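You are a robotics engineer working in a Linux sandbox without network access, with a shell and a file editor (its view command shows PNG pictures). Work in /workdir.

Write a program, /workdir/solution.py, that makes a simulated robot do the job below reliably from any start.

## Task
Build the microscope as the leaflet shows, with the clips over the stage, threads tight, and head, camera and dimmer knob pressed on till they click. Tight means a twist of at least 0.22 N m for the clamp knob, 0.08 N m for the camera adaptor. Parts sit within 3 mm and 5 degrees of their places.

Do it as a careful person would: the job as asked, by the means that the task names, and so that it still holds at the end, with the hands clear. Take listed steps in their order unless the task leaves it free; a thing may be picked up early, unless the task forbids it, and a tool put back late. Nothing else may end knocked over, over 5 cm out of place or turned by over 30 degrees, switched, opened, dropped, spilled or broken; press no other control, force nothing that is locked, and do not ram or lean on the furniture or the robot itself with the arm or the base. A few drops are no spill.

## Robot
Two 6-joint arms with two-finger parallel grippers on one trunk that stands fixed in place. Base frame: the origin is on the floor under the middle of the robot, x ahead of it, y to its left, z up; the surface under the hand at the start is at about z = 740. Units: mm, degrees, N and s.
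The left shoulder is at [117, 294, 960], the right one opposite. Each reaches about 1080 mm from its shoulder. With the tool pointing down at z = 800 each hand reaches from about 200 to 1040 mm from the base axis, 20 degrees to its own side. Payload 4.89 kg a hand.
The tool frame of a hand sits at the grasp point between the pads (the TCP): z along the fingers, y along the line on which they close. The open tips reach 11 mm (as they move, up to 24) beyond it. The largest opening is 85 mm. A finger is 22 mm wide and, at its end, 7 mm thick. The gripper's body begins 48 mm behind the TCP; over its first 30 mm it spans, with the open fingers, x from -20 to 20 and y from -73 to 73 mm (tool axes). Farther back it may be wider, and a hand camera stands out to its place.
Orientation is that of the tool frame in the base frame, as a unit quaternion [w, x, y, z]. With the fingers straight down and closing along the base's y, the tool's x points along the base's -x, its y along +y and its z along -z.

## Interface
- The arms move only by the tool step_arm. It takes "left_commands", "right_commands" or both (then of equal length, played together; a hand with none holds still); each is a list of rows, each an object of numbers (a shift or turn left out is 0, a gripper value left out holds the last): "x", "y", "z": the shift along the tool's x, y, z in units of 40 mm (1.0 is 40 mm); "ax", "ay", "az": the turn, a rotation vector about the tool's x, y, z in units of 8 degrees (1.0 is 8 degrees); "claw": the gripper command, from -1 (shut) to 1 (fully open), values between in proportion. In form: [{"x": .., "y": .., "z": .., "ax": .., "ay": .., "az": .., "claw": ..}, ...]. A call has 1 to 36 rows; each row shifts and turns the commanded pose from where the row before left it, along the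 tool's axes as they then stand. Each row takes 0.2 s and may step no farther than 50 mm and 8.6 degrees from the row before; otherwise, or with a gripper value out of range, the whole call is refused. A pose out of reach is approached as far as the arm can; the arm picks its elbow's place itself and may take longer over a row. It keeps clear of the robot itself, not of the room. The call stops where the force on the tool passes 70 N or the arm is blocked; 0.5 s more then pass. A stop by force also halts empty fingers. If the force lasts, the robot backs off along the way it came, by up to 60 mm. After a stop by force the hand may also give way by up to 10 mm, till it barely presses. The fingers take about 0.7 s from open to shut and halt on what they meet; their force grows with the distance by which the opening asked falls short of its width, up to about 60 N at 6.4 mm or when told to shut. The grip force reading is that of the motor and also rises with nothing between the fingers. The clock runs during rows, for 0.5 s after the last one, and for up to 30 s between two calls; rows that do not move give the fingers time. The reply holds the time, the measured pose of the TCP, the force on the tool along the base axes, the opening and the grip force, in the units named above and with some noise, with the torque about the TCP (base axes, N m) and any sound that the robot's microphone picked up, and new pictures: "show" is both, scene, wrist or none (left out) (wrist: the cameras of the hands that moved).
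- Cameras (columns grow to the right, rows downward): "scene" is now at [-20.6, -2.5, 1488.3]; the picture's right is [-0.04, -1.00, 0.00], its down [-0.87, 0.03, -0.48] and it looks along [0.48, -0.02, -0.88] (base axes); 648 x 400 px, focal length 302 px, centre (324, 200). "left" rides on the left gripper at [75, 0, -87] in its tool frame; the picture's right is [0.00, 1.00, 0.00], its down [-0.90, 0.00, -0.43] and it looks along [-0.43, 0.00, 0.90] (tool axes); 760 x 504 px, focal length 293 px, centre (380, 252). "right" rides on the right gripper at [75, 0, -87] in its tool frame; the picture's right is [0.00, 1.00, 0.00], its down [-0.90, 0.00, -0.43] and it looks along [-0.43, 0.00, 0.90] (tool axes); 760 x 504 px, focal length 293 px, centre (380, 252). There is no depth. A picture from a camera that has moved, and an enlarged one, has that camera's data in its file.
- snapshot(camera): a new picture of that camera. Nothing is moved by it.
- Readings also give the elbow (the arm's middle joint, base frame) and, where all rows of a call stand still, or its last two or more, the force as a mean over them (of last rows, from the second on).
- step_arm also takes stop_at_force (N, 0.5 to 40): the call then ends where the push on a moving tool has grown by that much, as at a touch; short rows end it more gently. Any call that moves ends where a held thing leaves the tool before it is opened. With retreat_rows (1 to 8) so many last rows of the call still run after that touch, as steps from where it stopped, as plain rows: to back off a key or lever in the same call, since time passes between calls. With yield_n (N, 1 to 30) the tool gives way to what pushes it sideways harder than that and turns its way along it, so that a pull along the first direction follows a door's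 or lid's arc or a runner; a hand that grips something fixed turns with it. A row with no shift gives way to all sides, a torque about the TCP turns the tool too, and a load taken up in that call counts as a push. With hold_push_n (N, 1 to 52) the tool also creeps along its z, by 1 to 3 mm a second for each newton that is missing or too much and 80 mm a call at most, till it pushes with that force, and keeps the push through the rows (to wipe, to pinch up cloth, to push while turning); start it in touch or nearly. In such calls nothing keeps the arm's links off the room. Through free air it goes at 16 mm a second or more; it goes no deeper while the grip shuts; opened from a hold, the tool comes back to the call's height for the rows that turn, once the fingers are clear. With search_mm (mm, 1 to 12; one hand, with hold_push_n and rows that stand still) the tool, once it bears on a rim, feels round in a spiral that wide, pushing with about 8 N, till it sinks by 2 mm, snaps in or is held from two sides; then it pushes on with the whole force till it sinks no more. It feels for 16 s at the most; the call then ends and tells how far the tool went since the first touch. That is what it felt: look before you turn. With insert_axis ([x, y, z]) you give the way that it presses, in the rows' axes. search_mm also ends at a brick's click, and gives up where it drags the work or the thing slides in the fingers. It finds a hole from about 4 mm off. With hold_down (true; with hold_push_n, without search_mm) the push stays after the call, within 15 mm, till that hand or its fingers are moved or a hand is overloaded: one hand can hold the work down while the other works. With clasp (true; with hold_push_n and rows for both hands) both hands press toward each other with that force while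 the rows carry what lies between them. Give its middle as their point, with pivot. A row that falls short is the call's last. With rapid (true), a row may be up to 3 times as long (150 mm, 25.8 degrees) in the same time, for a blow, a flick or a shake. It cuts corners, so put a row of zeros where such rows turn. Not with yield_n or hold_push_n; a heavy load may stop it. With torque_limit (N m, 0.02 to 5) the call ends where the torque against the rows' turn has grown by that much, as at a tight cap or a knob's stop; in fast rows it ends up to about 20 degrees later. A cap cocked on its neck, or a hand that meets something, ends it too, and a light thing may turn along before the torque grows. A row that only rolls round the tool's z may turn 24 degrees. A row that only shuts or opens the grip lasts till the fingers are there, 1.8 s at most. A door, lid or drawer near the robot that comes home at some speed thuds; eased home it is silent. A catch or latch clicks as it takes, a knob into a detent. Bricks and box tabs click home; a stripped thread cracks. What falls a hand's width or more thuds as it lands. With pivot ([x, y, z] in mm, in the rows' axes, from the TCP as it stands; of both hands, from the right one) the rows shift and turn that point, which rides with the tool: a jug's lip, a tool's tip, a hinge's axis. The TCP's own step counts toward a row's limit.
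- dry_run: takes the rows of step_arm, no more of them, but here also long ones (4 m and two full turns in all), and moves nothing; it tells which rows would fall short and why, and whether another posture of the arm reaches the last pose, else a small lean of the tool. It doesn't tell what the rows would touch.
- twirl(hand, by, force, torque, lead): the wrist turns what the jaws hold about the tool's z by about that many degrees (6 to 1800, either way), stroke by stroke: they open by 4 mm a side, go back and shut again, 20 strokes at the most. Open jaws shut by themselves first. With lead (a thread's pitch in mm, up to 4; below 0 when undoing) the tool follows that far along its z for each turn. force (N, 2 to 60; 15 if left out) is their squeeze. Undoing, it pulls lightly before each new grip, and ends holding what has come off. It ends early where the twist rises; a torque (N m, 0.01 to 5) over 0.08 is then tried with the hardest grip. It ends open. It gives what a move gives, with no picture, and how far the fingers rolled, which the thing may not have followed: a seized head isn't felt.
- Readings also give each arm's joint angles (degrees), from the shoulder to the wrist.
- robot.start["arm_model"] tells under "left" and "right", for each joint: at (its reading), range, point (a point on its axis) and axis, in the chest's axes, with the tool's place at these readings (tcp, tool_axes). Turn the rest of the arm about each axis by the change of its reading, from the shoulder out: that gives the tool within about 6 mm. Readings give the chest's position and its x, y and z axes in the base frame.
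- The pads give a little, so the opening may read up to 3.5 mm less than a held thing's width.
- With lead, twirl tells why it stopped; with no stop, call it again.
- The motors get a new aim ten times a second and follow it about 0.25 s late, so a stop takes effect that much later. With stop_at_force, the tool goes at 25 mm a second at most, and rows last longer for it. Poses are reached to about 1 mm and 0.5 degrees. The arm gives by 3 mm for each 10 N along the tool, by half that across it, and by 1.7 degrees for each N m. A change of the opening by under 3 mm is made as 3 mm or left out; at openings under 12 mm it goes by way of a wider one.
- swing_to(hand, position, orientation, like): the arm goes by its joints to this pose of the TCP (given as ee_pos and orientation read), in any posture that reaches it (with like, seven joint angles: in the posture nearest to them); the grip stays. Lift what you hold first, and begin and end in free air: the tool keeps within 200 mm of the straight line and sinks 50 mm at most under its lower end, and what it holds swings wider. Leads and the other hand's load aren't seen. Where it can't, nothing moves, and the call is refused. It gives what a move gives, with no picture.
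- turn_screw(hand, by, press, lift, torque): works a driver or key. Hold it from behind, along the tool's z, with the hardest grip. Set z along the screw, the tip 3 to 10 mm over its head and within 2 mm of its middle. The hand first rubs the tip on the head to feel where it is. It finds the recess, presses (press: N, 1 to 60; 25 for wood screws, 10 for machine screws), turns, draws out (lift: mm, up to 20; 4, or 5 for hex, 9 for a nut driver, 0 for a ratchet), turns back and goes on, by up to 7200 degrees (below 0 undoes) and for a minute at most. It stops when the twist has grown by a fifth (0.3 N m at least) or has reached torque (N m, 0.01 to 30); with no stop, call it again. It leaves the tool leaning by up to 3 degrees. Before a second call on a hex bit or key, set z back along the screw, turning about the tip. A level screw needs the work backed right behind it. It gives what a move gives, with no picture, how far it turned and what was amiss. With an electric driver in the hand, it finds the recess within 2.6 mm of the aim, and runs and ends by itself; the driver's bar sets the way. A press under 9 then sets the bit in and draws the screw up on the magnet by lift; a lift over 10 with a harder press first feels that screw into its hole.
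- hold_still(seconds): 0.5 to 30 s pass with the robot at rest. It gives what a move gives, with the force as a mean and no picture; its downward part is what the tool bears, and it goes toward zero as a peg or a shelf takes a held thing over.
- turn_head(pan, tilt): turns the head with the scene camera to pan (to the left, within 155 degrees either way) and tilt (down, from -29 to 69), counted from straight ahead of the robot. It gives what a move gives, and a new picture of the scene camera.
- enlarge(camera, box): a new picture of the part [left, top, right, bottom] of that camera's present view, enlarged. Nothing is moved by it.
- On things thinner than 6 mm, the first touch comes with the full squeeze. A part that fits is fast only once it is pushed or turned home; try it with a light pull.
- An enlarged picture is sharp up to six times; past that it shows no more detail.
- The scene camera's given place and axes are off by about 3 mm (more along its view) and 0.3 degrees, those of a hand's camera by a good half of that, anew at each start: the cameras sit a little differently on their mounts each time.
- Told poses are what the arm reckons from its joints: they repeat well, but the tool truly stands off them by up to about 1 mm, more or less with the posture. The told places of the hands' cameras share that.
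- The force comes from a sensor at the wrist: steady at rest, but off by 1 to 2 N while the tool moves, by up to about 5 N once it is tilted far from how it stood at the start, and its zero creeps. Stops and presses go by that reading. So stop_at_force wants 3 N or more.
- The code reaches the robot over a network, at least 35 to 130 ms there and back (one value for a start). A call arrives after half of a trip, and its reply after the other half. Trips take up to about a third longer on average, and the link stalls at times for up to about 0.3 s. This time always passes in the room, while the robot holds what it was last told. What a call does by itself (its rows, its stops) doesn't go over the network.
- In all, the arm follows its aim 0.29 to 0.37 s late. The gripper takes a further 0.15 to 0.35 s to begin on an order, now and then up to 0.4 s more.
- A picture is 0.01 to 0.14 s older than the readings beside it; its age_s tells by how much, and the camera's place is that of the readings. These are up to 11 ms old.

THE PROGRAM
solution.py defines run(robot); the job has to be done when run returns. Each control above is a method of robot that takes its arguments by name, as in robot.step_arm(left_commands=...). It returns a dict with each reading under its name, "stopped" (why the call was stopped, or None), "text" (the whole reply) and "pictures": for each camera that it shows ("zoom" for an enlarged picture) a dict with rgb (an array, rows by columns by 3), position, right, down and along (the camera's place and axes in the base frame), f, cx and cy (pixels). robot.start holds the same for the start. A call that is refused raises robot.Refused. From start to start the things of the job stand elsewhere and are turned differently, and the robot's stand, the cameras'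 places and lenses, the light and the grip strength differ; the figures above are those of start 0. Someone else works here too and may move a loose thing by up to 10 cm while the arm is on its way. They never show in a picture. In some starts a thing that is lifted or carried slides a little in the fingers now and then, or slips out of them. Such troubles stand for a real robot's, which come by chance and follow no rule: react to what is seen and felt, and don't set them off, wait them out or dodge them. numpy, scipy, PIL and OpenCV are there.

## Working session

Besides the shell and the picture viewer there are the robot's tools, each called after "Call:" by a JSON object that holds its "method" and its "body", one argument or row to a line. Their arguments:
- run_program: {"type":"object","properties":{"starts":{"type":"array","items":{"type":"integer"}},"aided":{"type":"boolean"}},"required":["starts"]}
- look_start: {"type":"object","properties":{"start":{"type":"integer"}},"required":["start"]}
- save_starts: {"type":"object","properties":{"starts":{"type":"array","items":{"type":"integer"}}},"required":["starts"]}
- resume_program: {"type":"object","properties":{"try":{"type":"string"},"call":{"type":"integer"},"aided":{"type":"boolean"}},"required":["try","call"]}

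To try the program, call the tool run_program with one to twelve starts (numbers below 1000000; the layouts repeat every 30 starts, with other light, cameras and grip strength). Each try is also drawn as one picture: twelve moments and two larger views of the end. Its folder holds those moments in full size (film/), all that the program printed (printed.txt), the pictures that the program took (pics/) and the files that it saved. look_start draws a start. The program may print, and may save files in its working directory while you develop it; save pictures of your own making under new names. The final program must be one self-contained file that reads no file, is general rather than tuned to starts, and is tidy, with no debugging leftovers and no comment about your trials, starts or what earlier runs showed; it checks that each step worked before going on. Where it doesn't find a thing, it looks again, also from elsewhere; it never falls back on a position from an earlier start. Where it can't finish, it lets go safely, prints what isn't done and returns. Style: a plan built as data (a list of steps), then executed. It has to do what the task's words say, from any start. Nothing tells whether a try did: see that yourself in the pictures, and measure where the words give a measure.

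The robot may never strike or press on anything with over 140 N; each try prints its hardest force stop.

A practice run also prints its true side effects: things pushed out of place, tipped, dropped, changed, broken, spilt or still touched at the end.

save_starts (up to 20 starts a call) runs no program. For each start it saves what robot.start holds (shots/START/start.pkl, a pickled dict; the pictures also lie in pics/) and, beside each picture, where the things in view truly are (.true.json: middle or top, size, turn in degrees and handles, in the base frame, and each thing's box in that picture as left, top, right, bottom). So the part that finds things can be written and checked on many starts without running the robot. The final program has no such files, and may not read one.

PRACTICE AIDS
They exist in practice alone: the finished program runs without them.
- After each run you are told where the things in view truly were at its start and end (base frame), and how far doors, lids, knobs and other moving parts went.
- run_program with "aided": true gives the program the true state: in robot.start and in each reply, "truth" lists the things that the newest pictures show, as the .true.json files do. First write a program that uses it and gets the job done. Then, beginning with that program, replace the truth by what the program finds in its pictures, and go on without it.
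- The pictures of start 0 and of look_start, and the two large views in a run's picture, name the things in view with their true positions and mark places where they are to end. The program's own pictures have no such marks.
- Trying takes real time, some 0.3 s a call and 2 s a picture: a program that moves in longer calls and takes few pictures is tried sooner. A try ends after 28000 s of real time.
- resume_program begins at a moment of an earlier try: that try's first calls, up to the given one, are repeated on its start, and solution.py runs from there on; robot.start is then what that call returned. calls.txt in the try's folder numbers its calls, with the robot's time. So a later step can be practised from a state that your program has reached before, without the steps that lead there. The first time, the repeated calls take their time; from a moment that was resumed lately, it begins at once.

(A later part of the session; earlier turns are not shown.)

```bash
cd /workdir && cat src/f_find.py
```

```text
# ---------------------------------------------------------------------------
# Finding things: guessed poses are scored against colours and edges in many pictures
# ---------------------------------------------------------------------------

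# The looks of the materials beside the mat's: material, share, then the mean and the spread of
# log brightness, log red / green, log blue / green and log roughness.
LOOKS = np.array([
    (BLACK, 0.19, -1.16, 0.13, -0.07, 1.31, 0.29, 0.05, 0.04, 0.55),
    (BLACK, 0.12, -0.79, 0.08, -0.03, 2.42, 0.32, 0.06, 0.05, 0.38),
    (BLACK, 0.64, -0.75, 0.24, -0.16, 1.35, 0.29, 0.03, 0.03, 0.72),
    (BLACK, 0.05, -0.49, 0.30, -0.46, 2.81, 0.39, 0.04, 0.14, 0.29),
    (GREY, 0.13, -0.89, 0.13, -0.07, 1.90, 0.40, 0.05, 0.04, 0.58),
    (GREY, 0.50, -0.47, 0.23, -0.15, 0.49, 0.15, 0.02, 0.02, 0.26),
    (GREY, 0.37, -0.55, 0.22, -0.14, 1.79, 0.30, 0.03, 0.03, 0.60),
    (GLASS, 0.33, -1.11, 0.21, -0.11, 1.77, 0.50, 0.05, 0.07, 0.70),
    (GLASS, 0.67, -0.83, 0.14, -0.00, 0.74, 0.13, 0.06, 0.05, 0.39),
    (WHITE, 0.41, 0.16, 0.25, -0.22, 1.53, 0.33, 0.03, 0.03, 0.70),
    (WHITE, 0.07, -0.19, 0.19, -0.14, 1.77, 0.28, 0.04, 0.04, 0.77),
    (WHITE, 0.52, 0.44, 0.26, -0.22, 0.30, 0.11, 0.02, 0.02, 0.22),
    (STEEL, 0.11, -0.41, 0.01, -0.00, 1.33, 0.18, 0.03, 0.03, 0.47),
    (STEEL, 0.27, -0.05, 0.26, -0.20, 1.17, 0.14, 0.03, 0.03, 0.56),
    (STEEL, 0.07, -0.47, 0.06, -0.03, 2.20, 0.23, 0.04, 0.03, 0.45),
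    (STEEL, 0.10, -0.20, 0.14, -0.09, 1.92, 0.16, 0.04, 0.03, 0.52),
    (STEEL, 0.10, -0.35, 0.20, -0.13, 2.05, 0.45, 0.03, 0.03, 0.61),
    (STEEL, 0.34, 0.18, 0.25, -0.18, 2.12, 0.35, 0.03, 0.03, 0.54),
    (RED, 0.58, -0.34, 1.19, -0.22, 0.42, 0.16, 0.14, 0.03, 0.22),
    (RED, 0.42, -0.60, 1.08, -0.19, 1.67, 0.32, 0.24, 0.08, 0.51),
    (BLUE, 0.16, -0.57, -0.12, 0.23, 2.01, 0.27, 0.08, 0.08, 0.41),
    (BLUE, 0.58, -0.53, -0.30, 0.34, 1.68, 0.29, 0.06, 0.06, 0.57),
    (BLUE, 0.27, -0.97, -0.48, 0.49, 1.47, 0.18, 0.09, 0.06, 0.59),
    (BRASS, 0.56, -0.44, 0.51, -1.13, 0.80, 0.26, 0.03, 0.05, 0.54),
    (BRASS, 0.44, -0.50, 0.39, -0.79, 2.37, 0.40, 0.11, 0.25, 0.37),
    (YELLOW, 1.00, -0.02, 0.44, -1.14, 1.28, 0.14, 0.03, 0.19, 0.95),
    (ORANGE, 1.00, -0.22, 0.80, -0.82, 1.63, 0.17, 0.06, 0.17, 0.57),
    (MAT, 0.19, -0.17, 0.01, -0.01, 0.71, 0.15, 0.02, 0.02, 0.30),
    (MAT, 0.73, 0.04, -0.01, -0.00, 0.30, 0.11, 0.02, 0.02, 0.17),
    (MAT, 0.02, -0.48, 0.06, -0.04, 1.95, 0.45, 0.04, 0.03, 0.41),
    (MAT, 0.05, -0.42, 0.03, -0.02, 1.37, 0.27, 0.03, 0.03, 0.50),
    (MAT, 0.01, -0.04, 0.24, -0.21, 1.80, 0.27, 0.06, 0.07, 0.46),
    (TABLE, 0.83, 0.39, 0.28, -0.27, 0.20, 0.14, 0.02, 0.02, 0.15),
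    (TABLE, 0.09, 0.12, 0.29, -0.27, 0.84, 0.20, 0.02, 0.02, 0.42),
    (TABLE, 0.04, -0.86, 0.27, -0.18, 0.57, 0.28, 0.03, 0.03, 0.29),
    (TABLE, 0.04, -0.37, 0.28, -0.25, 2.15, 0.48, 0.04, 0.04, 0.71),
])

FAR = 1 << 24
EDGE_BINS = 8


def edge_bins(right, down):
    return np.round(np.arctan2(down, right) * (EDGE_BINS / math.pi)).astype(np.int32) % EDGE_BINS


def mat_coloured(tones):
    r, g, b = np.moveaxis(tones, -1, 0)
    return (b - r > 0.25) & (b - r < 0.9) & (g - r > 0.1) & (b - g < 0.4) & (b > 4)


class Evidence:
    """One view, at about a pixel a millimetre: what each pixel may be, and what is known to be there."""

    def __init__(self, view, level):
        self.view = view
        ray = view.T[:3, :3] @ unit([*(view.size / 2 - view.centre), view.f])
        depth = (view.eye[2] - level) / max(-ray[2], 0.3)
        self.zoom = float(np.clip(1.2 * depth / view.f, 0.2, 1.0))
        rgb = cv2.resize(view.rgb, None, fx=self.zoom, fy=self.zoom, interpolation=cv2.INTER_AREA)
        self.height, self.width = rgb.shape[:2]
        self.covers = {}
        self.assume([])
        tones = cv2.GaussianBlur(np.log(rgb.astype(np.float32) + 12), (0, 0), 0.6)
        self.mat = mat_coloured(tones) & (self.known >= FAR)
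        self._read_colours(tones, self._read_edges(tones))

    def _read_edges(self, tones):
        """Score each pixel for edges in each direction, and give how rough the picture is there."""
        dx, dy = (cv2.Sobel(tones, cv2.CV_32F, *order, scale=1 / 8) for order in ((1, 0), (0, 1)))
        xx, xy, yy = (cv2.GaussianBlur((a * b).mean(2), (0, 0), 0.6) for a, b in ((dx, dx), (dx, dy), (dy, dy)))
        slope = np.sqrt(xx + yy)
        grain = 0.012 + 1.5 * float(np.percentile(slope, 30))
        ridge = np.clip(5 * slope / (cv2.dilate(slope, np.ones((3, 3))) + 1e-6) - 3.2, 0, 1)
        self.edges = np.zeros((self.height, self.width, EDGE_BINS), np.int8)
        for k in range(EDGE_BINS):
            twice = 2 * math.pi * k / EDGE_BINS
            across = np.maximum((yy - xx) * math.cos(twice) - 2 * xy * math.sin(twice) - 0.65 * (xx + yy), 0)
            strength = cv2.GaussianBlur(ridge * across / (across + 0.5 * grain ** 2), (0, 0), 1.1)
            self.edges[..., k] = 20 * (np.minimum(2.2 * strength, 1.3) - 0.35 - cv2.blur(strength, (15, 15)))
        return np.log(1 + slope / grain)

    def _read_colours(self, tones, roughness):
        camera = self.view.camera
        if self.mat.mean() > 0.1 or camera.tint is None:
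            camera.tint = np.median(tones[self.mat if self.mat.any() else ~self.mat], axis=0)
        r, g, b = np.moveaxis(tones - camera.tint, -1, 0)
        features = (r + g + b) / 3, r - g, b - g, roughness
        likelihood = np.full((OTHER + 1, self.height, self.width), 0.004, np.float32)
        for material, share, *look in LOOKS:
            mean, width = np.array(look, np.float32).reshape(2, 4)
            near = 1 / (1 + sum(((f - m) / w) ** 2 for f, m, w in zip(features, mean, width)) / 8)
            likelihood[int(material)] += float(share / (30 * width.prod())) * (near * near * near) ** 2
        likelihood[STEEL] += 0.02 + 0.1 * likelihood[[BLACK, GREY]].sum(0)      # it mirrors what is round it
        self.colours = (10 * np.log(likelihood)).astype(np.int8).reshape(OTHER + 1, -1)
        self.clutter = self.colours.max(0) - 30

    def pixels(self, points):
        pixels, depth = self.view.project(points)
        return (pixels + 0.5) * self.zoom, depth

    def cells(self, pixels):
        """Flat indices of pixels, and which lie in the picture."""
        u, v = pixels[..., 0], pixels[..., 1]
        inside = (u >= 0) & (u < self.width) & (v >= 0) & (v < self.height)
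        return np.where(inside, v.astype(np.int32) * self.width + u.astype(np.int32), 0), inside

    def _silhouette(self, body):
        covered = np.zeros((self.height, self.width), np.uint8)
        for _, hull in body.shape.hulls:
            corners = apply(inverse(self.view.T) @ body.T, hull)
            ahead, behind = corners[corners[:, 2] >= LENS_ROOM], corners[corners[:, 2] < LENS_ROOM]
            if len(ahead):
                cuts = ahead[:, None] + (behind - ahead[:, None]) * (
                    (LENS_ROOM - ahead[:, None, 2:]) / (behind[:, 2:] - ahead[:, None, 2:]))
                pixels = self.pixels(apply(self.view.T, np.concatenate([ahead, cuts.reshape(-1, 3)])))[0]
                cv2.fillConvexPoly(covered, cv2.convexHull(pixels.clip(-3e4, 3e4).astype(np.int32)), 1)
        return covered

    def _cover(self, body):
        """The cells that a thing covers, its depth and material there, and the cells on its edges."""
        shape, material = body.shape, int(body.shape.materials[0])
        none = np.zeros(0, np.int32)
        if material == OTHER:
            return np.flatnonzero(cv2.dilate(self._silhouette(body), np.ones((7, 7)))).astype(np.int32), OTHER, none, 0
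        if shape.spacing > 3:
            cells, values = np.flatnonzero(self._silhouette(body)), FAR + material
        else:
            pixels, depth = self.pixels(apply(body.T, shape.points))
            cells, inside = self.cells(pixels)
            if not inside.any():
                return none, 0, none, 0
            layer = np.full(self.height * self.width, FAR, np.float32)
            np.minimum.at(layer, cells[inside], (16 * depth.round() + shape.materials)[inside])
            width = int(1.2 * shape.spacing * self.zoom * self.view.f / depth.mean()) // 2 * 2 + 3
            layer = cv2.erode(layer.reshape(self.height, -1), np.ones((width, width))).ravel()
            cells = np.flatnonzero(layer < FAR)
            values = layer[cells].astype(np.int32)
        chosen = shape.outline(apply(inverse(body.T), self.view.eye), int(10 * shape.radius), RNG)
        ends = [self.pixels(apply(body.T, shape.edges[chosen] + side * shape.ways[chosen]))[0] for side in (-0.7, 0.7)]
        lines, bins = np.stack(ends, 1).clip(-3e4, 3e4).astype(np.int32), edge_bins(*(ends[1] - ends[0]).T)
        used = np.zeros(self.height * self.width, np.uint8)
        for k in set(bins):
            alike = sum(1 << (int(k) + more) % EDGE_BINS for more in (-1, 0, 1))
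            used |= cv2.polylines(np.zeros((self.height, self.width), np.uint8), lines[bins == k], False, alike,
                                  4 if shape.spacing < 3 else 6).ravel()
        return cells.astype(np.int32), values, np.flatnonzero(used).astype(np.int32), used[used > 0]

    def assume(self, bodies):
        """Take these things as known: they account for the colours and edges where they are."""
        self.known = np.full(self.height * self.width, FAR + OTHER, np.int32).reshape(self.height, -1)
        self.used = np.zeros(self.known.size, np.uint8)
        known = self.known.ravel()
        for body in [*self.view.screens, *bodies]:
            key = (body.shape, body.T.tobytes())
            if key not in self.covers:
                self.covers[key] = self._cover(body)
            cells, values, edges, directions = self.covers[key]
            known[cells] = np.minimum(known[cells], values)
            self.used[edges] |= directions

    def odds(self, cells, materials):
        """How much better the materials suit these pixels than what is known to be there."""
        behind = self.known.ravel()[cells] & 15
        rival = np.maximum(self.colours[behind, cells], self.clutter[cells]).astype(np.int16)
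        odds = self.colours[materials, cells] - rival
        return np.maximum(odds, -30) * np.where(behind == OTHER, np.float32(0), np.float32(0.1))

    def rays(self, cells):
        pixels = np.column_stack([cells % self.width, cells // self.width]) / self.zoom
        return np.column_stack([(pixels - self.view.centre) / self.view.f, np.ones(len(cells))]) @ self.view.T[:3, :3].T

    def oddness(self, points):
        """How little the pixels at these points look like what is known there, and which are in sight."""
        pixels, depth = self.pixels(points)
        cells, shown = self.cells(pixels)
        shown &= (self.known.ravel()[cells] >> 4) > depth - 6
        odds = np.max([self.odds(cells, material) for material in range(MAT)], 0)
        return np.maximum(odds, 0) * shown, shown

    def judge(self, aspects, poses, samples):
        """For each pose: how much of the shape shows, and how well its colours and its edges agree."""
        view, marks = self.view, np.zeros((len(poses), 3), np.float32)
        middles = poses[:, :3, :3] @ aspects.shape.middle + poses[:, :3, 3]
        pixels, depth = view.project(middles)
        near = np.flatnonzero(view.inside(pixels, -0.5 * aspects.shape.radius * view.f / depth[:, None]) & (depth > 20))
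        if not len(near):
            return marks
        toward = unit(view.eye - middles[near])
        index = aspects.nearest((toward[:, None] @ poses[near, :3, :3])[:, 0])
        lens = np.array([[view.f, 0, view.centre[0] + 0.5], [0, view.f, view.centre[1] + 0.5], [0, 0, 1 / self.zoom]])
        P = (self.zoom * lens @ inverse(view.T)[:3] @ poses[near]).astype(np.float32)
        seen = P[:, :, :3] @ aspects.points[index, :, :, :samples].reshape(len(near), 3, -1) + P[:, :, 3:]
        u, v, depth = seen.reshape(len(near), 3, 3, samples).transpose(1, 2, 0, 3)
        depth = np.maximum(depth, 1)
        u, v = u / depth, v / depth
        cells, shown = self.cells(np.stack([u[:2], v[:2]], -1))
        shown &= (self.known.ravel()[cells] >> 4) > depth[:2] - 6
        bins = edge_bins(u[2] - u[1], v[2] - v[1])
        edges = self.edges.reshape(-1, EDGE_BINS)[cells[1], bins]
        edges = np.where((self.used[cells[1]] >> bins) & 1, np.minimum(edges, 0), edges)
        marks[near, 0] = shown[0].mean(1)
        marks[near, 1] = (self.odds(cells[0], aspects.materials[index, :samples]) * shown[0]).mean(1) * aspects.area[index]
        marks[near, 2] = (edges * shown[1]).mean(1) / 20 * aspects.length[index]
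        return marks


class Aspects:
    """Samples of the surface and the edges of a shape that show from each of many directions."""
    COUNT, SAMPLES = 160, 80
    _heights = np.linspace(-1, 1, COUNT)
    DIRECTIONS = np.column_stack([np.sqrt(1 - _heights ** 2) * np.cos(2.39996 * np.arange(COUNT)),
                                  np.sqrt(1 - _heights ** 2) * np.sin(2.39996 * np.arange(COUNT)), _heights])

    def __init__(self, shape):
        self.shape = shape
        self.points = np.zeros((self.COUNT, 3, 3, self.SAMPLES), np.float32)    # xyz of surface, edge, a step along it
        self.materials = np.zeros((self.COUNT, self.SAMPLES), np.int8)
        self.area, self.length = np.zeros((2, self.COUNT))

    def nearest(self, directions):
        index = np.argmax(directions @ self.DIRECTIONS.T, axis=1)
        for k in np.unique(index[self.area[index] == 0]):
            self._sample(k)
        return index

    def _sample(self, k):
        shape, toward = self.shape, self.DIRECTIONS[k]
        eye = shape.middle + (300 + 2 * shape.radius) * toward
        areas = shape.areas * np.maximum(shape.normals @ toward, 0)
        chosen = spread(areas, 2 * self.SAMPLES, RNG)
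        seen = ~shape.hides(shape.points[chosen] + 0.3 * shape.normals[chosen], eye)
        faces = RNG.permutation(chosen[seen][spread(np.ones(seen.sum()), self.SAMPLES, RNG)])
        edges = RNG.permutation(np.resize(shape.outline(eye, self.SAMPLES, RNG), self.SAMPLES))
        self.points[k] = np.stack([shape.points[faces], shape.edges[edges],
                                   shape.edges[edges] + unit(shape.ways[edges])]).transpose(2, 0, 1)
        self.materials[k] = shape.materials[faces]
        self.area[k] = areas.sum() * seen.mean()
        self.length[k] = 2 * shape.radius + 4 * math.sqrt(self.area[k])


aspects_of = cache(Aspects)


def without(items, others):
    items = list(items)
    for other in others:
        items.remove(other)
    return items


class Ground:
    """The heights of the tops that things can lie on."""
    CELLS, CELL = 900, 2.0

    def __init__(self, bodies):
        tops = [body for body in bodies if body.shape.materials[0] != OTHER]
        self.level = min(body.bounds[1][2] for body in tops)
        self.heights = np.full((self.CELLS, self.CELLS), self.level, np.float32)
        for body in tops:
            for _, hull in body.shape.hulls:
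                corners = apply(body.T, hull)
                if corners[:, 2].max() < self.level + 40:
                    covered = cv2.fillConvexPoly(np.zeros(self.heights.shape, np.uint8),
                                                 cv2.convexHull(np.stack(self._cells(corners)[::-1], 1)), 1)
                    covered = cv2.erode(covered, np.ones((3, 3))) > 0
                    self.heights[covered] = np.maximum(self.heights[covered], corners[:, 2].max())

    def _cells(self, points):
        return tuple((points[..., k] / self.CELL + self.CELLS / 2).astype(np.int32).clip(0, self.CELLS - 1)
                     for k in (0, 1))

    def under(self, points):
        return self.heights[self._cells(points)]

    def float_of(self, shape, poses):
        """How high above the ground the shape is at each pose."""
        points = apply(poses.astype(np.float32), shape.feet)
        return (points[..., 2] - self.under(points)).min(1)


@dataclass(eq=False)
class Guess:
    body: Body
    score: float
    merit: float        # the score for each view that shows it, against what a clear one gives
    views: float

    def clashes(self, body):
        """Whether it takes the body's room, or may be no more than one of the body's dark holes."""
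        return self.body.overlaps(body) or self.merit < Search.SURE and body.encloses(self.body.middle)


class Search:
    """Looks for shapes in a set of views."""
    EDGE_WORTH = 22.0       # square millimetres of colour that a millimetre of edge is worth
    BELIED, POOR, FAIR, SURE = -0.2, 0.05, 0.2, 0.5      # merits

    def __init__(self, views, furniture):
        self.ground, self.evidence = Ground(furniture), []
        self.add(views)
        self.assume(furniture)

    def add(self, views):
        self.evidence += [Evidence(view, self.ground.level) for view in views]

    def assume(self, bodies):
        self.known = bodies
        for evidence in self.evidence:
            evidence.assume(bodies)

    def marks(self, shape, poses, samples=Aspects.SAMPLES):
        shown, colour, edges = sum(evidence.judge(aspects_of(shape), poses, samples) for evidence in self.evidence).T
        return colour + self.EDGE_WORTH * edges, shown

    def rate(self, body, ceiling=math.inf):
        score, shown = (float(v[0]) for v in self.marks(body.shape, body.T[None]))
        score = min(score, ceiling)
        aspects = aspects_of(body.shape)
        index = aspects.nearest(body.T[2:3, :3])[0]
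        clear = 3 * aspects.area[index] + 0.8 * self.EDGE_WORTH * aspects.length[index]
        return Guess(body, score, float(score / (clear * max(shown, 0.5))), shown)

    def spots(self, middle, within, count):
        """Places near the ground where something lies that isn't accounted for, the plainest first."""
        steps = np.arange(-within, within, 3.0)
        points = np.stack([*np.meshgrid(middle[0] + steps, middle[1] + steps), np.zeros((len(steps),) * 2)], -1)
        points[..., 2] = self.ground.under(points) + 6
        odd, shown = sum(np.array(evidence.oddness(points), np.float32) for evidence in self.evidence)
        odd = np.maximum(odd / (shown + 1.5) - 0.5, 0)
        odd = ndimage.gaussian_filter(0.2 * odd + ndimage.grey_opening(odd, 3), 2.0)      # thin lines count little
        peaks = (odd == ndimage.maximum_filter(odd, 9)) & (odd > 0.02)
        in_holes = np.any([body.encloses(points[peaks]) for body in self.known], 0)
        return points[peaks][np.argsort(-odd[peaks] * np.where(in_holes, 0.1, 1))[:count]]

    def _seeds(self, materials, near, within):
        """For each material, an eye and a ray through a pixel that has its looks and isn't accounted for."""
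        points = near + RNG.uniform(-within, within, (int(np.clip(10 * within ** 2, 0, 30000)), 3)) * (1, 1, 0)
        points[:, 2] = self.ground.under(points) + RNG.uniform(0, 30, len(points))
        sights = [evidence.cells(evidence.pixels(points)[0]) for evidence in self.evidence]
        eyes, rays = np.zeros((2, len(materials), 3))
        for material in set(materials):
            weights = [np.maximum(evidence.odds(cells, material) - 0.5, 0) ** 2 * inside + 1e-6 * inside + 1e-12
                       for evidence, (cells, inside) in zip(self.evidence, sights)]
            these = RNG.permutation(np.flatnonzero(materials == material))
            views, picks = np.divmod(spread(np.concatenate(weights), len(these), RNG), len(points))
            for k in set(views):
                eyes[these[views == k]] = self.evidence[k].view.eye
                rays[these[views == k]] = self.evidence[k].rays(sights[k][0][picks[views == k]])
        return eyes, rays

    def _proposals(self, shape, count, near, within):
        """Poses at rest that put a piece of the shape on a pixel of that piece's colour."""
        poses = RNG.choice(shape.rests, count)
        poses[RNG.random(count) < (0.4 if shape.tips else 1)] = np.eye(4)
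        spins = Rotation.from_rotvec(RNG.uniform(0, 2 * math.pi, (count, 1)) * Z)
        tilts = Rotation.from_rotvec(RNG.normal(0, 0.4, (count, 3)) * (RNG.random((count, 1)) < 0.4 * shape.tips))
        poses[:, :3, :3] = (tilts * spins).as_matrix() @ poses[:, :3, :3]
        aspects = aspects_of(shape)
        index, sample = aspects.nearest(poses[:, 2, :3]), RNG.integers(aspects.SAMPLES, size=count)
        offsets = (poses[:, :3, :3] @ aspects.points[index, :, 0, sample, None])[..., 0]
        eyes, rays = self._seeds(aspects.materials[index, sample], near, within)
        poses[:, 2, 3] = self.ground.level + 8 - (poses[:, 2, :3] @ shape.feet.T).min(1)
        for _ in range(2):
            along = (poses[:, 2, 3] + offsets[:, 2] - eyes[:, 2]) / np.minimum(rays[:, 2], -0.05)
            poses[:, :3, 3] = eyes + rays * along[:, None] - offsets
            poses[:, 2, 3] -= self.ground.float_of(shape, poses)
        return poses

    def _vary(self, shape, poses, reach):
        """Poses near these: shifted, spun, rolled or tipped, and again about on the ground."""
        count = len(poses)
        size = reach * RNG.choice([0.3, 0.6, 1.2], (count, 1))
        tip, spin, roll, settle = (RNG.random((count, 4)) < (0.3 * shape.tips, 0.6, 0.2, 0.6)).T
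        turns = RNG.normal(size=(count, 3)) * np.column_stack([tip, tip, spin])
        turns += RNG.normal(size=(count, 1)) * poses[:, :3, 2] * roll[:, None]
        R = Rotation.from_rotvec(1.5 * turns * size / shape.radius).as_matrix()
        middles = poses[:, :3, :3] @ shape.middle + poses[:, :3, 3]
        varied = poses.copy()
        varied[:, :3, :3] = R @ poses[:, :3, :3]
        varied[:, :3, 3] = middles + 0.7 * size * RNG.normal(size=(count, 3)) - varied[:, :3, :3] @ shape.middle
        afloat = self.ground.float_of(shape, varied)
        varied[:, 2, 3] -= np.where(settle, afloat, np.minimum(afloat + 6, 0))
        return varied

    def _distinct(self, shape, poses, scores, count):
        """The best poses, few at any one place."""
        middles = poses[:, :3, :3] @ shape.middle + poses[:, :3, 3]
        scores, chosen = scores.astype(float), []
        for _ in range(count):
            best = int(np.argmax(scores))
            chosen.append(best)
            near = np.linalg.norm(middles - middles[best], axis=1) < 0.6 * shape.radius
            alike = near & (poses[:, :3, 2] @ poses[best, :3, 2] > 0.8) & (
                (shape.symmetry != 360) | (poses[:, :3, 0] @ poses[best, :3, 0] > 0.7))
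            scores[near] -= 0.12 * np.abs(scores[near])
            scores[alike] = -1e12
        return poses[chosen]

    def climb(self, shape, poses, reaches, brood, samples=Aspects.SAMPLES):
        """Improve each pose by small chance steps; poses that float or stand on their heads count less."""
        for reach in reaches:
            broods = self._vary(shape, np.repeat(poses, brood, 0), reach).reshape(len(poses), brood, 4, 4)
            broods[:, 0] = poses
            flat = broods.reshape(-1, 4, 4)
            scores = self.marks(shape, flat, samples)[0]
            doubt = 0.015 * np.maximum(self.ground.float_of(shape, flat) - 1, 0) + 0.04 * (1 - flat[:, 2, 2]) ** 2
            scores = (scores - doubt * np.abs(scores)).reshape(len(poses), brood)
            poses = broods[np.arange(len(poses)), scores.argmax(1)]
        return poses, scores.max(1)

    def guesses(self, shape, near, within):
        """Where the shape may be, the likeliest first."""
        wide = within > 60
        poses = self._proposals(shape, 3000 if wide else 2000, near, within)
        scores = self.marks(shape, poses, 16)[0]
        stride = 0.2 * shape.radius + 2
        for count, reaches, brood, samples in ((48 if wide else 30, np.geomspace(stride, 0.5 * stride, 4), 12, 24),
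                                               (14 if wide else 10, np.geomspace(0.7 * stride, 2, 6), 16, 48),
                                               (5 if wide else 4, np.geomspace(3, 0.8, 8), 20, 80)):
            poses, scores = self.climb(shape, self._distinct(shape, poses, scores, count), reaches, brood, samples)
        return [self.rate(Body(shape, poses[k]), scores[k]) for k in np.argsort(-scores)]

    def polish(self, body):
        """The best pose near the body's own, its quarter turns and its nearest level rest."""
        shape = body.shape
        rests = np.concatenate([np.eye(4)[None], shape.rests])
        rest = rests[np.argmax(rests[:, 2, :3] @ body.T[2, :3])]
        starts = [body.T, turned(body.T, align(body.T[:3, :3] @ rest[2, :3], Z), body.middle)]
        if shape.symmetry == 360:
            starts += [body.T @ turn(Z, spin) for spin in (90, 180, 270)]
        poses, scores = self.climb(shape, np.array(starts * 2), np.geomspace(5, 2, 5), 16, 48)
        poses, scores = self.climb(shape, poses[np.argsort(-scores)[:3]], np.geomspace(3, 0.7, 9), 24)
        guess = self.rate(Body(shape, poses[scores.argmax()]), scores.max())
        if guess.merit < self.SURE:
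            fit = fit_edges(shape, guess.body.T, [evidence.view for evidence in self.evidence], reach=3.5, most=80)
            guess = max(guess, self.rate(Body(shape, fit.T)), key=lambda guess: guess.score)
        return guess

    def _settle(self, pool, wanted, known):
        """Take guesses from the pool, best first, each against what the earlier ones leave."""
        taken, wanted = [], list(wanted)
        while True:
            pool = [guess for guess in pool if guess.body.shape in wanted and guess.merit > self.POOR
                    and guess.views > 0.25 * min(len(self.evidence), 5)]
            if not pool:
                return taken
            best = max(pool, key=lambda guess: guess.score * min(guess.merit, 0.9))
            taken.append(self.polish(best.body))
            wanted.remove(best.body.shape)
            self.assume(known + [guess.body for guess in taken])
            pool = [guess if not guess.body.near(best.body, 30) else self.rate(guess.body, guess.score)
                    for guess in pool if guess is not best and not guess.clashes(best.body)]

    def find(self, shapes, known, middle, within):
        """Guesses for as many of the shapes as show among the known things."""
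        sure, doubtful = [], []
        for attempt in range(6):
            wanted = without(shapes, [guess.body.shape for guess in sure])
            bodies = known + [guess.body for guess in sure]
            self.assume(bodies)
            places = [(middle, within)] if attempt in (0, 3) or len(wanted) > 6 and attempt < 3 else [
                (spot, 25) for spot in self.spots(middle, within, len(wanted) + attempt)]
            pool = [self.rate(guess.body, guess.score) for guess in doubtful] + [
                guess for shape in dict.fromkeys(wanted) for place in places for guess in self.guesses(shape, *place)]
            taken = self._settle([guess for guess in pool if not any(map(guess.clashes, bodies))], wanted, bodies)
            missing = without(wanted, [guess.body.shape for guess in taken if guess.merit > self.SURE])
            largest = max([shape.areas.sum() for shape in missing], default=0)
            firm = [guess for guess in taken if guess.merit > self.SURE and 2.2 * guess.body.shape.areas.sum() > largest]
            sure, doubtful = sure + firm, without(taken, firm)
            if len(taken) == len(wanted) and (not doubtful or attempt >= 1 and len(wanted) <= 6 and min(g.merit for g in taken) > self.FAIR):
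                break
        return sure + doubtful
```

```bash
cd /workdir && cat src/g_motion.py
```

```text
# ---------------------------------------------------------------------------
# Moving the arms
# ---------------------------------------------------------------------------

ROW_SHIFT, ROW_TURN, MOST_ROWS = 47.0, 8.2, 36
SAFE_HEIGHT = 860.0     # above any loose part, wherever it has been moved


class Trouble(Exception):
    """Something did not go as planned; the message says what."""


class Dropped(Trouble):
    """The hand has lost what it held."""


class Hindered(Trouble):
    """The fingers have met something that wasn't known to be there."""


class Cramped(Trouble):
    """The fingers have no room round a part."""


class Missing(Trouble):
    """A part doesn't show anywhere on the bench."""


class Displaced(Trouble):
    """The microscope doesn't show where it stood."""


def pointing(yaw, lean=0.0, position=(0, 0, 0)):
    """A tool pose with the fingers down, leaning toward where its camera looks."""
    return frame(-Z, bearing(yaw + 90), position) @ turn(Y, -lean)


def line(A, B):
    return lambda fractions: between(A, B, fractions)


def row_lengths(poses):
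    """The steps between poses, in rows at full speed."""
    shifts = np.linalg.norm(np.diff(poses[:, :3, 3], axis=0), axis=1)
    turns = np.linalg.norm(rotvec(poses[:-1, :3, :3].transpose(0, 2, 1) @ poses[1:, :3, :3]), axis=1)
    return np.maximum(shifts / ROW_SHIFT, turns / ROW_TURN) + 1e-6


def sampled(leg):
    """Fractions along a leg of a way, close enough together to check it."""
    return np.linspace(0, 1, 3 + math.ceil(4 * row_lengths(leg(np.linspace(0, 1, 9))).sum()))


def paced(leg, fractions, room):
    """The poses of a leg's rows: slow near things and at both ends."""
    lengths = row_lengths(leg(fractions))
    gone = np.cumsum(lengths) - lengths / 2
    speed = np.clip(ndimage.minimum_filter1d(room, 7)[1:] / 35, 0.25, 1.0)
    speed = np.minimum(speed, 0.3 + 0.6 * np.minimum(gone, lengths.sum() - gone))
    time = np.concatenate([[0], np.cumsum(lengths / speed)])
    return list(leg(np.interp(np.linspace(0, time[-1], math.ceil(time[-1]) + 1)[1:], time, fractions)))


def hand_room(poses, opening, bodies, load=None, far=35.0):
    """How far the gripper and its load are from the bodies at each pose."""
    points, radii = hand_skin(round(opening))
    if load is not None:
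        points, radii = np.concatenate([points, load.skin]), np.concatenate([radii, np.zeros(len(load.shape.skin))])
    return clearance_at(poses, points, radii, bodies, far)


class Arm:
    def __init__(self, rig, side, chain):
        self.rig, self.side, self.chain = rig, side, chain
        self.sign = 1 if side == "left" else -1
        self.aim = self.tool
        self.parking = pointing(0, 0, (340, 300 * self.sign, 1300))
        self.load = None        # the held part and its pose in the tool's frame
        picture = rig.state["pictures"][side]
        self.camera = Camera(side, picture, inverse(self.tool))

    def read(self, key):
        return np.array(self.rig.state[f"{self.side}_{key}"], float)

    @property
    def tool(self):
        return pose(Rotation.from_quat(np.roll(self.read("orientation"), -1)).as_matrix(), self.read("ee_pos"))

    @property
    def opening(self):
        return float(np.clip(self.read("opening"), 0, WIDEST))

    @property
    def other(self):
        return next(arm for arm in self.rig.arms if arm is not self)

    @property
    def parked(self):
        return gap(self.aim, self.parking)[0] < 5

    @property
    def held(self):
        return Body(self.load.shape, self.tool @ self.load.T)

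    def bodies(self, at=None):
        """Its links and fingers, as they are or with the tool at a pose."""
        if at is not None:
            return self.chain.bodies(self.joints(at[None])[0]) + hand_parts(self.opening, at)
        return self.chain.bodies(self.read("joint angles")[self.chain.moving]) + hand_parts(self.opening, self.tool)

    def joints(self, poses):
        return self.chain.solve(poses)[0]

    def elbow_room(self, poses, bodies, far=35.0, alone=False):
        """How far the arm is from the things, the other arm and itself at each pose; -99 where out of reach."""
        q, reached = self.chain.solve(poses)
        room = np.full(len(poses), -99.0)
        if reached.any():
            poses, balls = poses[reached], self.chain.balls(q[reached])
            other, moving = self.other.bodies(self.other.parking if alone else None), self.chain.ball_joints > 0
            room[reached] = np.minimum.reduce([
                clearance(balls[:, moving], self.chain.ball_radii[moving] + 10, [*bodies, *other, *self.rig.stand], far),
                clearance(apply(poses, HAND_BALLS[:, :3]), HAND_BALLS[:, 3] + 10, other, far),
                self.chain.self_clearance(balls, poses) - 15])
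        return room

    def room(self, poses, opening=None):
        """How far hand, arm and load are from everything else at each pose."""
        room = self.elbow_room(poses, self.rig.bodies)
        some = room > -99
        if some.any():
            room[some] = np.minimum(room[some], hand_room(
                poses[some], self.opening if opening is None else opening, [*self.rig.bodies, *self.rig.stand], self.load))
        return room

    def play(self, poses, opening=None, wait=0, **options):
        """Send the tool through poses, one a row; then wait so many rows."""
        rows = []
        for T in poses:
            step = inverse(self.aim) @ T
            rows.append(dict(zip(("x", "y", "z", "ax", "ay", "az"),
                                 map(float, [*step[:3, 3] / 40, *rotvec(step) / 8]))))
            self.aim = T
        rows += [{} for _ in range(wait)]
        if opening is not None:
            rows[0]["claw"] = float(np.clip(2 * opening / WIDEST - 1, -1, 1))
        held = self.opening
        for first in range(0, len(rows), MOST_ROWS):
            reply = self.rig.call("step_arm", **{f"{self.side}_commands": rows[first:first + MOST_ROWS]}, **options)
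            if reply["stopped"]:
                break
        off, askew = gap(self.tool, self.aim)
        if reply["stopped"] or "hold_push_n" in options or off > 1.5 or askew > 1:
            self.aim = self.tool if askew > 1 else pose(self.aim[:3, :3], self.tool[:3, 3])
        if self.load is not None and opening is None and (
                self.opening < max(held - 2.5, 0.4) or "left the tool" in str(reply["stopped"])):
            raise Dropped(f"the {self.load.shape.name} slipped out of the {self.side} hand")
        return reply

    def slide(self, goal, speed=50.0, **options):
        """Go straight to a pose at so many mm a second."""
        shifts, turns = gap(self.aim, goal)
        count = max(1, math.ceil(max(shifts / min(0.2 * speed, ROW_SHIFT), turns / min(0.1 * speed, ROW_TURN))))
        return self.play(between(self.aim, goal, np.arange(1, count + 1) / count), **options)

    def ease(self, goal, speed=25.0, **options):
        """Slide on to a pose, making up for what the tool now lags behind its aim."""
        return self.slide(self.aim @ inverse(self.tool) @ goal, speed, **options)

    def grip(self, opening):
        if self.play([], opening, wait=3)["stopped"] and abs(self.opening - opening) > 3.5:
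            self.play([], opening, wait=3)
        return self.opening

    def _swing(self, A, B):
        q = self.joints(np.array([A, B]))
        return lambda fractions: self.chain.forward(q[0] + np.asarray(fractions)[:, None] * (q[1] - q[0]))

    def _detours(self, start, goal):
        """Stops to try on the way: none, then ever higher above both ends, then to any side as well."""
        low = self.load is not None or np.linalg.norm(start[:2, 3] - goal[:2, 3]) < 60
        if low or min(start[2, 3], goal[2, 3]) > SAFE_HEIGHT:
            yield start, goal
        top = max(start[2, 3], goal[2, 3], 0 if low else SAFE_HEIGHT)
        for rise in (0, 25, 60, 110, 170, 240, 320):
            yield tuple(moved(T, (top + rise - T[2, 3]) * Z) for T in (start, goal))
        for _ in range(25):
            A, B = (self._way_out(T) for T in (start, goal))
            via = between(start, goal, [RNG.uniform()])[0]
            yield A, pointing(heading(-via[:3, 0]), 0, (*via[:2, 3] + RNG.normal(0, 100, 2), top + RNG.uniform(0, 200))), B

    def _way_out(self, T):
        """A pose some way off T, up or back and to any side, that has room on the straight way there."""
        ways = RNG.uniform(30, 150) * unit(Z - RNG.integers(3, size=(4, 1)) * T[:3, 2] + RNG.normal(0, 0.8, (4, 3)))
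        room = self.room(np.array([moved(T, share * way) for way in ways for share in (0.3, 0.6, 1.0)]))
        return moved(T, ways[room.reshape(4, 3).min(1).argmax()])

    def route(self, goal, opening=None, margins=(18, 9, 3)):
        """The rows' poses of a clear way to goal, or None. Near its ends it may pass as close as they are."""
        ends = np.array([self.aim, goal])
        opening = max(self.opening, opening or 0.0)
        room_at_ends = self.room(ends, opening)
        if room_at_ends[1] < 0:
            return None
        for margin, stops in ((margin, stops) for margin in margins for stops in self._detours(*ends)):
            legs = [(line(ends[0], stops[0]), 0.05), *((self._swing(*pair), 0.25) for pair in zip(stops, stops[1:])),
                    (line(stops[-1], goal), 0.05)]
            rows = {}
            for k in sorted(range(len(legs)), key=lambda k: -legs[k][1]):
                leg, widening = legs[k]
                fractions = sampled(leg)
                poses = leg(fractions)
                room = self.room(poses, opening)
                away = np.linalg.norm(poses[:, None, :3, 3] - ends[:, :3, 3], axis=2) + 60 * np.linalg.norm(
                    poses[:, None, :3, :3] - ends[:, :3, :3], axis=(2, 3))
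                needed = (np.minimum(0.7 * room_at_ends, room_at_ends - 1) + widening * away).min(1)
                if (room < np.minimum(margin, needed)).any():
                    break
                rows[k] = paced(leg, fractions, room) if max(gap(poses[0], poses[-1])) > 0.05 else []
            else:
                return [T for k in sorted(rows) for T in rows[k]] or [goal]
        return None

    def follow(self, rows, opening=None):
        """Go along a route; False if there is none."""
        if rows is None:
            return False
        reply = self.play(rows, opening)
        if reply["stopped"] or gap(self.tool, rows[-1])[0] > 10:
            raise Trouble(f"the {self.side} hand was held up on its way")
        if gap(self.tool, rows[-1])[0] > 2:
            self.ease(rows[-1])
        return True

    def travel(self, goal, opening=None):
        """Go to a pose by a clear way; the other hand parks if it is in the way."""
        other = self.other
        if self.follow(self.route(goal, opening, (18,)), opening):
            return
        if not other.parked and other.load is None:
            other.follow(other.route(other.parking))
        if not self.follow(self.route(goal, opening), opening):
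            raise Trouble(f"there is no clear way for the {self.side} hand")

    def park(self):
        if not self.parked:
            self.travel(self.parking)

    def facing(self, point, yaw, lean, distance, row=0.36):
        """The tool pose at which the camera has the point so far off, and so far down its picture."""
        T = pointing(yaw, lean)
        lens = T @ self.camera.seat
        ray = lens[:3, :3] @ unit([0, (row - 0.5) * self.camera.size[1], self.camera.f])
        return moved(T, point - distance * ray - lens[:3, 3])

    def faces(self, point):
        """Whether the point lies in its camera's picture."""
        seen = apply(inverse(self.tool @ self.camera.seat), point)
        return bool((self.camera.f * np.abs(seen[:2]) < seen[2] * self.camera.size / 2).all())

    def look(self, point, span):
        return self.rig.picture(self.camera, self.tool, point, span)


class Rig:
    """The robot with its arms and cameras; bodies are the things that it keeps clear of."""
    bodies = ()

    def __init__(self, robot):
        self.robot, self.state, self.sounds = robot, dict(robot.start), ""
        chest = pose(np.array(self.state["chest axes"]).T, self.state["chest position"])
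        self.stand = [Body(STAND, chest)]
        self.arms = [Arm(self, side, Chain(self.state["arm_model"][side], chest)) for side in ("left", "right")]
        self.head = Camera("scene", self.state["pictures"]["scene"], np.eye(4))

    def call(self, control, **arguments):
        try:
            reply = getattr(self.robot, control)(**arguments)
        except self.robot.Refused as refusal:
            raise Trouble(f"the robot refused: {refusal}") from refusal
        self.state.update(reply)
        self.sounds += str(reply.get("heard") or "")
        return reply

    def face(self, point):
        """Turn the head to a point, and give the picture."""
        way = point - self.head.seat[:3, 3]
        picture = self.call("turn_head", pan=heading(way), tilt=min(angle(way, Z) - 90, 68.0))["pictures"]["scene"]
        self.head.seat = camera_pose(picture)
        return View(picture, self.head, self.screens())

    def screens(self):
        return [body for arm in self.arms for body in arm.bodies()]

    def picture(self, camera, carrier, point, span):
        """An enlarged picture, span mm high, round a point."""
        seen = apply(inverse(carrier @ camera.seat), point)
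        size = camera.size
        half = size * np.clip(camera.f * span / max(seen[2], 1) / size[1], 1 / 6, 1) / 2
        middle = np.clip(size / 2 + camera.f * seen[:2] / max(seen[2], 1), half, size - half)
        box = [float(v) for v in (*(middle - half), *(middle + half))]
        return View(self.call("enlarge", camera=camera.name, box=box)["pictures"]["zoom"], camera, self.screens())
```

```bash
cd /workdir && cat src/h_bench.py
```

```text
# ---------------------------------------------------------------------------
# Keeping track of what lies on the bench
# ---------------------------------------------------------------------------

TABLE_TOP = 740.0
FAINT = 0.15        # a fit with less support than this is chance
ON_THE_MAT = {"table": shift(115), "leaflet": shift(79, 90, 10), "wall": shift(-100, 670)}
FITTINGS = ("clip rack", "tube rack", "eyepiece rack", "scrap tray")


def upright(T):
    return pose(turn(Z, heading(T[:3, 0]))[:3, :3], T[:3, 3])


def level(shifts, turns):
    """The slack of something that stays level and at its height."""
    return slack((shifts, shifts, 0.01), (0.01, 0.01, turns))


def base_poses(search, near, within):
    """The likeliest poses of the microscope's base, which has the same outline half a turn round."""
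    shape = KIT["base"]
    bodies = [guess.body for _ in range(2) for guess in search.guesses(shape, near, within)[:3]]
    poses = np.array([turned(body.T, turn(Z, yaw), body.middle) for body in bodies for yaw in (0, 180)])
    poses, scores = search.climb(shape, poses, np.geomspace(18, 1.5, 18), 20, 48)
    return poses[np.argsort(-scores)[:6]]


def righted(body):
    """A part that is the same upside down is taken to be the right way up."""
    if body.shape.flips and body.T[2, 2] < 0:
        body.T = turned(body.T, turn(body.T[:3, 0], 180), body.middle)
    return body


class Bench(Rig):
    """The robot's picture of the bench: furniture, loose parts and the parts that are built in."""

    def __init__(self, robot):
        super().__init__(robot)
        self.furniture, self.loose, self.built = [], [], {}
        self.mishaps = []       # arms and tool poses at which something went wrong

    @property
    def bodies(self):
        return [*self.furniture, *self.built.values(), *self.loose]

    @property
    def base(self):
        return self.built["base"]

    @property
    def middle(self):
        return self.furniture[0].T[:3, 3] - 50 * X

    def others(self, part):
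        return [body for body in self.bodies if body is not part]

    def tops(self):
        return [*self.furniture, self.base]

    def clear_the_view(self):
        for arm in self.arms:
            arm.park()

    def _furnish(self, mat):
        self.furniture = [Body(KIT["mat"], mat), *(Body(KIT[name], mat @ T) for name, T in ON_THE_MAT.items())]

    def _mat_in(self, view):
        """The pose of the blue patch that has the size of the mat, if there is one."""
        evidence = Evidence(view, TABLE_TOP)
        blue = cv2.morphologyEx(evidence.mat.astype(np.uint8), cv2.MORPH_OPEN, np.ones((2, 2)))
        labels = cv2.connectedComponents(cv2.dilate(blue, np.ones((5, 5))))[1] * blue
        for label in np.argsort(-np.bincount(labels[labels > 0], minlength=1))[:3]:
            rays = evidence.rays(np.flatnonzero(labels == label))
            points = view.eye + rays * ((TABLE_TOP + 10 - view.eye[2]) / rays[:, 2:])
            centre, size, yaw = cv2.minAreaRect(points[:, :2].astype(np.float32))
            if np.allclose(sorted(size), (550, 630), rtol=0.12):
                return shift(*centre, TABLE_TOP) @ turn(Z, wrap(yaw, 90))
        return None

    def find_base(self):
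        for arm in self.arms:
            arm.slide(moved(arm.aim, max(0.0, 1150 - arm.aim[2, 3]) * Z), 200)
        self.clear_the_view()
        for x, y in ((450, 0), (600, 0), (450, 250), (450, -250)):
            view = self.face(np.array([x, y, TABLE_TOP]))
            mat = self._mat_in(view)
            if mat is None:
                continue
            self._furnish(mat)
            views = [view, self.picture(self.head, np.eye(4), self.middle, 480)]
            search, shape = Search(views, self.furniture), KIT["base"]
            fits = [fit_edges(shape, T, views[1:], (), 8, slack((20, 20, 0.5), (0.1, 0.1, 10)))
                    for T in base_poses(search, self.middle, 200)]
            fit = max(fits, key=lambda fit: fit.support * search.rate(Body(shape, fit.T)).score)
            if fit.support > FAINT and search.rate(Body(shape, fit.T)).merit > Search.FAIR:
                self.built["base"] = Body(shape, fit.T)
                return
        raise Trouble("the microscope's base is not to be seen")

    def find_microscope(self):
        """Move all that is built to where the head's camera shows it now."""
        self.clear_the_view()
        near, built = self.base.middle, list(self.built.values())
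        views = [self.face(near), self.picture(self.head, np.eye(4), near + 60 * Z, 480)]
        search = Search(views, self.furniture)
        motions = [np.eye(4)] + [upright(T) @ inverse(shift(z=T[2, 3] - self.base.T[2, 3]) @ self.base.T)
                                 for T in base_poses(search, near, 150)]
        fits = [fit_motion([Body(body.shape, motion @ body.T) for body in built], views[1:], (), 10.0, level(20, 10),
                           apply(motion, near), most=150) for motion in motions]
        fit, motion = max(zip(fits, motions), key=lambda pair: pair[0].support)
        self.note("microscope", [round(f.support, 2) for f in fits], apply(fit.T @ motion, near) - near)
        if fit.support > 1.3 * fits[0].support:
            for body in built:
                body.T = upright(fit.T @ motion @ body.T)

    def viewpoints(self, arm, point, distance, wishes):
        """Tool poses that look at a point, nearest to the wished (yaw, lean) first, with what each costs."""
        choices = [(yaw + more_yaw, lean + more_lean, distance + farther,
                    abs(more_yaw) / 25 + abs(more_lean) / 12 + farther / 30)
                   for yaw, lean in wishes for more_yaw in (0, -25, 25) for more_lean in (0, -12, 12)
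                   for farther in (0, 40, 90)]
        poses = np.array([arm.facing(point, *choice[:3]) for choice in choices])
        return poses, np.array([choice[3] for choice in choices])

    def go_to_best(self, arm, poses, costs):
        """Go to the cheapest of the poses that is clear; False if there is none."""
        poses = poses[np.argsort(costs, kind="stable")[:120]]
        return any(arm.follow(arm.route(T, margins=(18,))) for T in poses[arm.room(poses) > 20][:5])

    def go_look(self, arm, poses, costs, point, span):
        return arm.look(point, span) if self.go_to_best(arm, poses, costs) else None

    def calibrate(self):
        """Find how each hand's camera sits, from close pictures of the base from all sides."""
        seen, self.loose = [], [Body(KIT["unseen parts"], self.furniture[1].T)]
        deck = apply(self.base.T, (-15, 0, DECK))
        for arm in self.arms:
            arm.other.park()
            arm.camera.mount = np.eye(4)
            wishes = [(yaw * arm.sign, lean) for yaw, lean in
                      ((-170, 20), (-90, 35), (-90, -20), (0, -20), (20, 15), (90, 30))]
            views = [self.go_look(arm, *self.viewpoints(arm, deck, 190, [wish]), deck, 170) for wish in wishes]
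            base = Body(self.base.shape, self.base.T)
            if fit_mounts([base], [view for view in views if view], [], 8.0) < 0.3:
                raise Trouble(f"the {arm.side} hand's camera doesn't show the base as expected")
            seen.append(base.T)
        if gap(*seen)[0] > 6:
            raise Trouble("the hands' cameras don't agree on where the base stands")
        self.base.T = upright(between(*seen, [0.5])[0])

    def survey(self):
        """Pictures of the whole bench: from the head, and from both hands from several sides."""
        self.clear_the_view()
        self.face(self.middle)
        views = [self.picture(self.head, np.eye(4), self.middle + (x, y, 0), 360)
                 for x in (-130, 130) for y in (-240, 240)]
        for arm in self.arms:
            stops = [(-30, 110, -90), (-10, 320, -90), (-130, 300, 0), (-120, 100, 0), (-20, 330, 90), (-20, 120, 90)]
            for x, y, yaw in stops + [(150, 230, 90), (140, 280, -45)] * (arm.side == "right"):
                point = self.middle + (x, y * arm.sign, 20)
                views.append(self.go_look(arm, *self.viewpoints(arm, point, 310, [(yaw * arm.sign, 0)]), point, 330))
            arm.park()
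        return [view for view in views if view]

    def _settle_furniture(self, views):
        """With the base known, find how the head's camera sits and where the mat's edges are."""
        tiles = [view for view in views if view.camera is self.head]
        fit_mounts([], tiles, [], 6.0, fixed=[self.base])
        mat = self.furniture[0]
        mat = moved(mat.T, (self.base.T[2, 3] - 10 - mat.T[2, 3]) * Z)
        self._furnish(fit_edges(KIT["mat"], mat, views, [self.base, self.furniture[2]], 12, level(20, 3)).T)

    def _find_fittings(self, views):
        """Racks and tray stay where they are; the head hides the rack that it stands on."""
        large = [KIT[name] for name in (*FITTINGS, "head", "focus arm", "ring light", "zoom body", "stage plate")]
        for guess in Search(views, self.tops()).find(large, self.tops(), self.middle, 450):
            if guess.body.shape.name in FITTINGS and guess.merit > Search.FAIR:
                self.furniture.append(guess.body)
            elif guess.body.shape.name == "head" and guess.body.T[2, 2] > 0.98:
                yaw = turn(Z, heading(guess.body.T[:3, 0]))
                self.furniture.append(Body(KIT["head rack"], moved(yaw, (*guess.body.T[:2, 3], self.base.T[2, 3]))))

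    def take_stock(self, names, views=(), spurned=()):
        """Find the named parts, wherever they lie but where the spurned are; those that don't show are left out."""
        self.loose = [Body(KIT["unseen parts"], self.furniture[1].T)]
        views = [*views, *self.survey()]
        if len(self.furniture) == 1 + len(ON_THE_MAT):
            self._settle_furniture(views)
            self._find_fittings(views)
        search, fixed, sure = Search(views, self.tops()), [*self.furniture, *self.built.values(), *spurned], []
        for attempt, within in enumerate((450, 550, 650)):
            missing = without([KIT[name] for name in names], [body.shape for body in sure])
            guesses = search.find(missing, fixed + sure, self.middle, within)
            self.loose = sure + [righted(guess.body) for guess in guesses]
            sure += [guess.body for guess in guesses if guess.merit > Search.FAIR + 0.05]
            if len(sure) == len(names) or attempt == 2 or attempt == 1 and len(self.loose) == len(names):
                return
            search.assume(fixed + sure)
            for spot in search.spots(self.middle, within, len(names) - len(sure) + 2 * attempt):
                search.add(self.look_round(spot, 2, 230, 240))

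    def nearest_arm(self, point):
        return self.arms[0] if point[1] > 0 else self.arms[1]

    def look_round(self, point, count, distance, span, arm=None, eyes=(), part=None):
        """Close pictures of a point from sides that differ from one another and from the given eyes."""
        arm = arm or self.nearest_arm(point)
        arm.other.park()
        poses = np.array([arm.facing(point, yaw, lean, distance + farther) for yaw in range(0, 360, 30)
                          for lean in (-20, 5, 30) for farther in (0, 50)])
        q = arm.joints(poses)
        sights = (poses @ arm.camera.seat)[:, :3, 3] - point
        lines = point + np.linspace(0.12, 1, 12)[:, None] * sights[:, None]
        blocked = clearance(lines, 8.0, self.others(part), 1.0) < 0
        views, eyes = [], list(eyes)
        for _ in range(count):
            alike = sum(np.maximum(45 - np.degrees(np.arccos((unit(sights) @ unit(eye - point)).clip(-1, 1))), 0)
                        for eye in eyes)
            costs = (np.abs(q - arm.joints(arm.aim[None])).max(1) / 60 + np.linalg.norm(sights, axis=1) / 50
                     + 4 * blocked + alike / 6)
            view = self.go_look(arm, poses, costs, point, span)
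            if view is not None:
                views.append(view)
                eyes.append(view.eye)
        return views

    def watch(self, worker, marks, stops):
        """Put the other hand where it sees the marks from the side, clear of a hand that will go to the stops."""
        arm, point = worker.other, marks.mean(0)
        poses = np.array([arm.facing(point, yaw, lean, distance, 0.45) for yaw in range(0, 360, 15)
                          for lean in (15, 30, 45) for distance in (240, 310, 400)])
        poses = poses[arm.elbow_room(poses, [body for T in stops for body in worker.bodies(T)]) > 15]
        if len(poses):
            eyes = (poses @ arm.camera.seat)[:, :3, 3]
            lines = marks[:, None] + np.geomspace(5, 220, 24)[:, None] * unit(eyes[:, None] - marks)[:, :, None]
            hidden = clearance(lines.reshape(-1, 24, 3), 1.0, self.bodies + worker.bodies(), 1.0) < 0
            alike = unit(eyes - point) @ unit((worker.tool @ worker.camera.seat)[:3, 3] - point)
            costs = (10 * hidden.reshape(len(poses), -1).mean(1) + 5 * alike ** 2 + 2 * unit(eyes - point)[:, 2] ** 2
                     + np.linalg.norm(eyes - point, axis=1) / 120
                     + np.abs(arm.joints(poses) - arm.joints(arm.aim[None])).max(1) / 150)
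            if self.go_to_best(arm, poses, costs):
                return
        arm.park()

    def track(self, views, screens, point, within, reach, prior):
        """Move the microscope, as far as it is built, to where the views show it."""
        fit = fit_motion(list(self.built.values()), views, screens, reach, prior, point, within)
        self.note("track", fit.support, fit.count, apply(fit.T, point) - point, rotvec(fit.T)[2])
        if fit.support > FAINT:
            for body in self.built.values():
                body.T = upright(fit.T @ body.T)
        return fit

    def line_up(self, view, screens, point):
        """Shift a view so that it shows the microscope round a point where that is known to be."""
        fit = fit_motion(list(self.built.values()), [view], screens, 3.0, slack(1.2, 0.1), point, 70)
        self.note("line up", fit.support, fit.count, apply(fit.T, point) - point)
        if fit.support > FAINT:
            view.told = inverse(fit.T) @ view.told
        return view

    def seek(self, part):
        """Look for a part near where it was; False if it doesn't show there."""
        near = np.append(part.middle[:2], TABLE_TOP + 20)
        self.loose = [*without(self.loose, [part]), Body(KIT["unseen parts"], self.furniture[1].T)]
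        try:
            views = self.look_round(near, 4, 290, 320, part=self.loose[-1])
        finally:
            self.loose[-1] = part
        guesses = Search(views, self.tops()).find([part.shape], self.others(part), near, 150)
        if guesses:
            part.T = righted(guesses[0].body).T
        return bool(guesses)

    def recognise(self, part, views):
        """Put a loose part where close pictures show it; False if they don't show it about there."""
        search = Search(views, self.tops())
        search.assume(self.others(part))
        guesses = [search.polish(part)]
        for _ in range(1 if guesses[0].merit > Search.SURE else 3):
            guesses += search.guesses(part.shape, part.middle, 25)
        top = max(guess.score for guess in guesses)
        rivals = []
        for guess in sorted(guesses, key=lambda guess: -guess.score):
            if guess.score > (0.7 if guess.merit > Search.FAIR else 0.5) * top and guess.merit > Search.POOR and not any(
                    np.all(np.less(part.shape.apart(righted(guess.body).T, other.T), (3, 12))) for other in rivals):
                rivals.append(righted(guess.body))
        if not rivals:
            return False
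        screens = [body for body in self.others(part) if body.near(part, 60)]
        fits = [fit_edges(part.shape, body.T, views, screens, 3.0) for body in rivals[:6]]
        rated = [search.rate(Body(part.shape, fit.T)) for fit in fits]
        fit, guess = max(zip(fits, rated), key=lambda pair: pair[0].support * pair[1].score * (3.5 + pair[0].T[2, 2]))
        if guess.merit < 0.12 or fit.support < 0.18:
            return False
        part.T = fit.T
        return True
```

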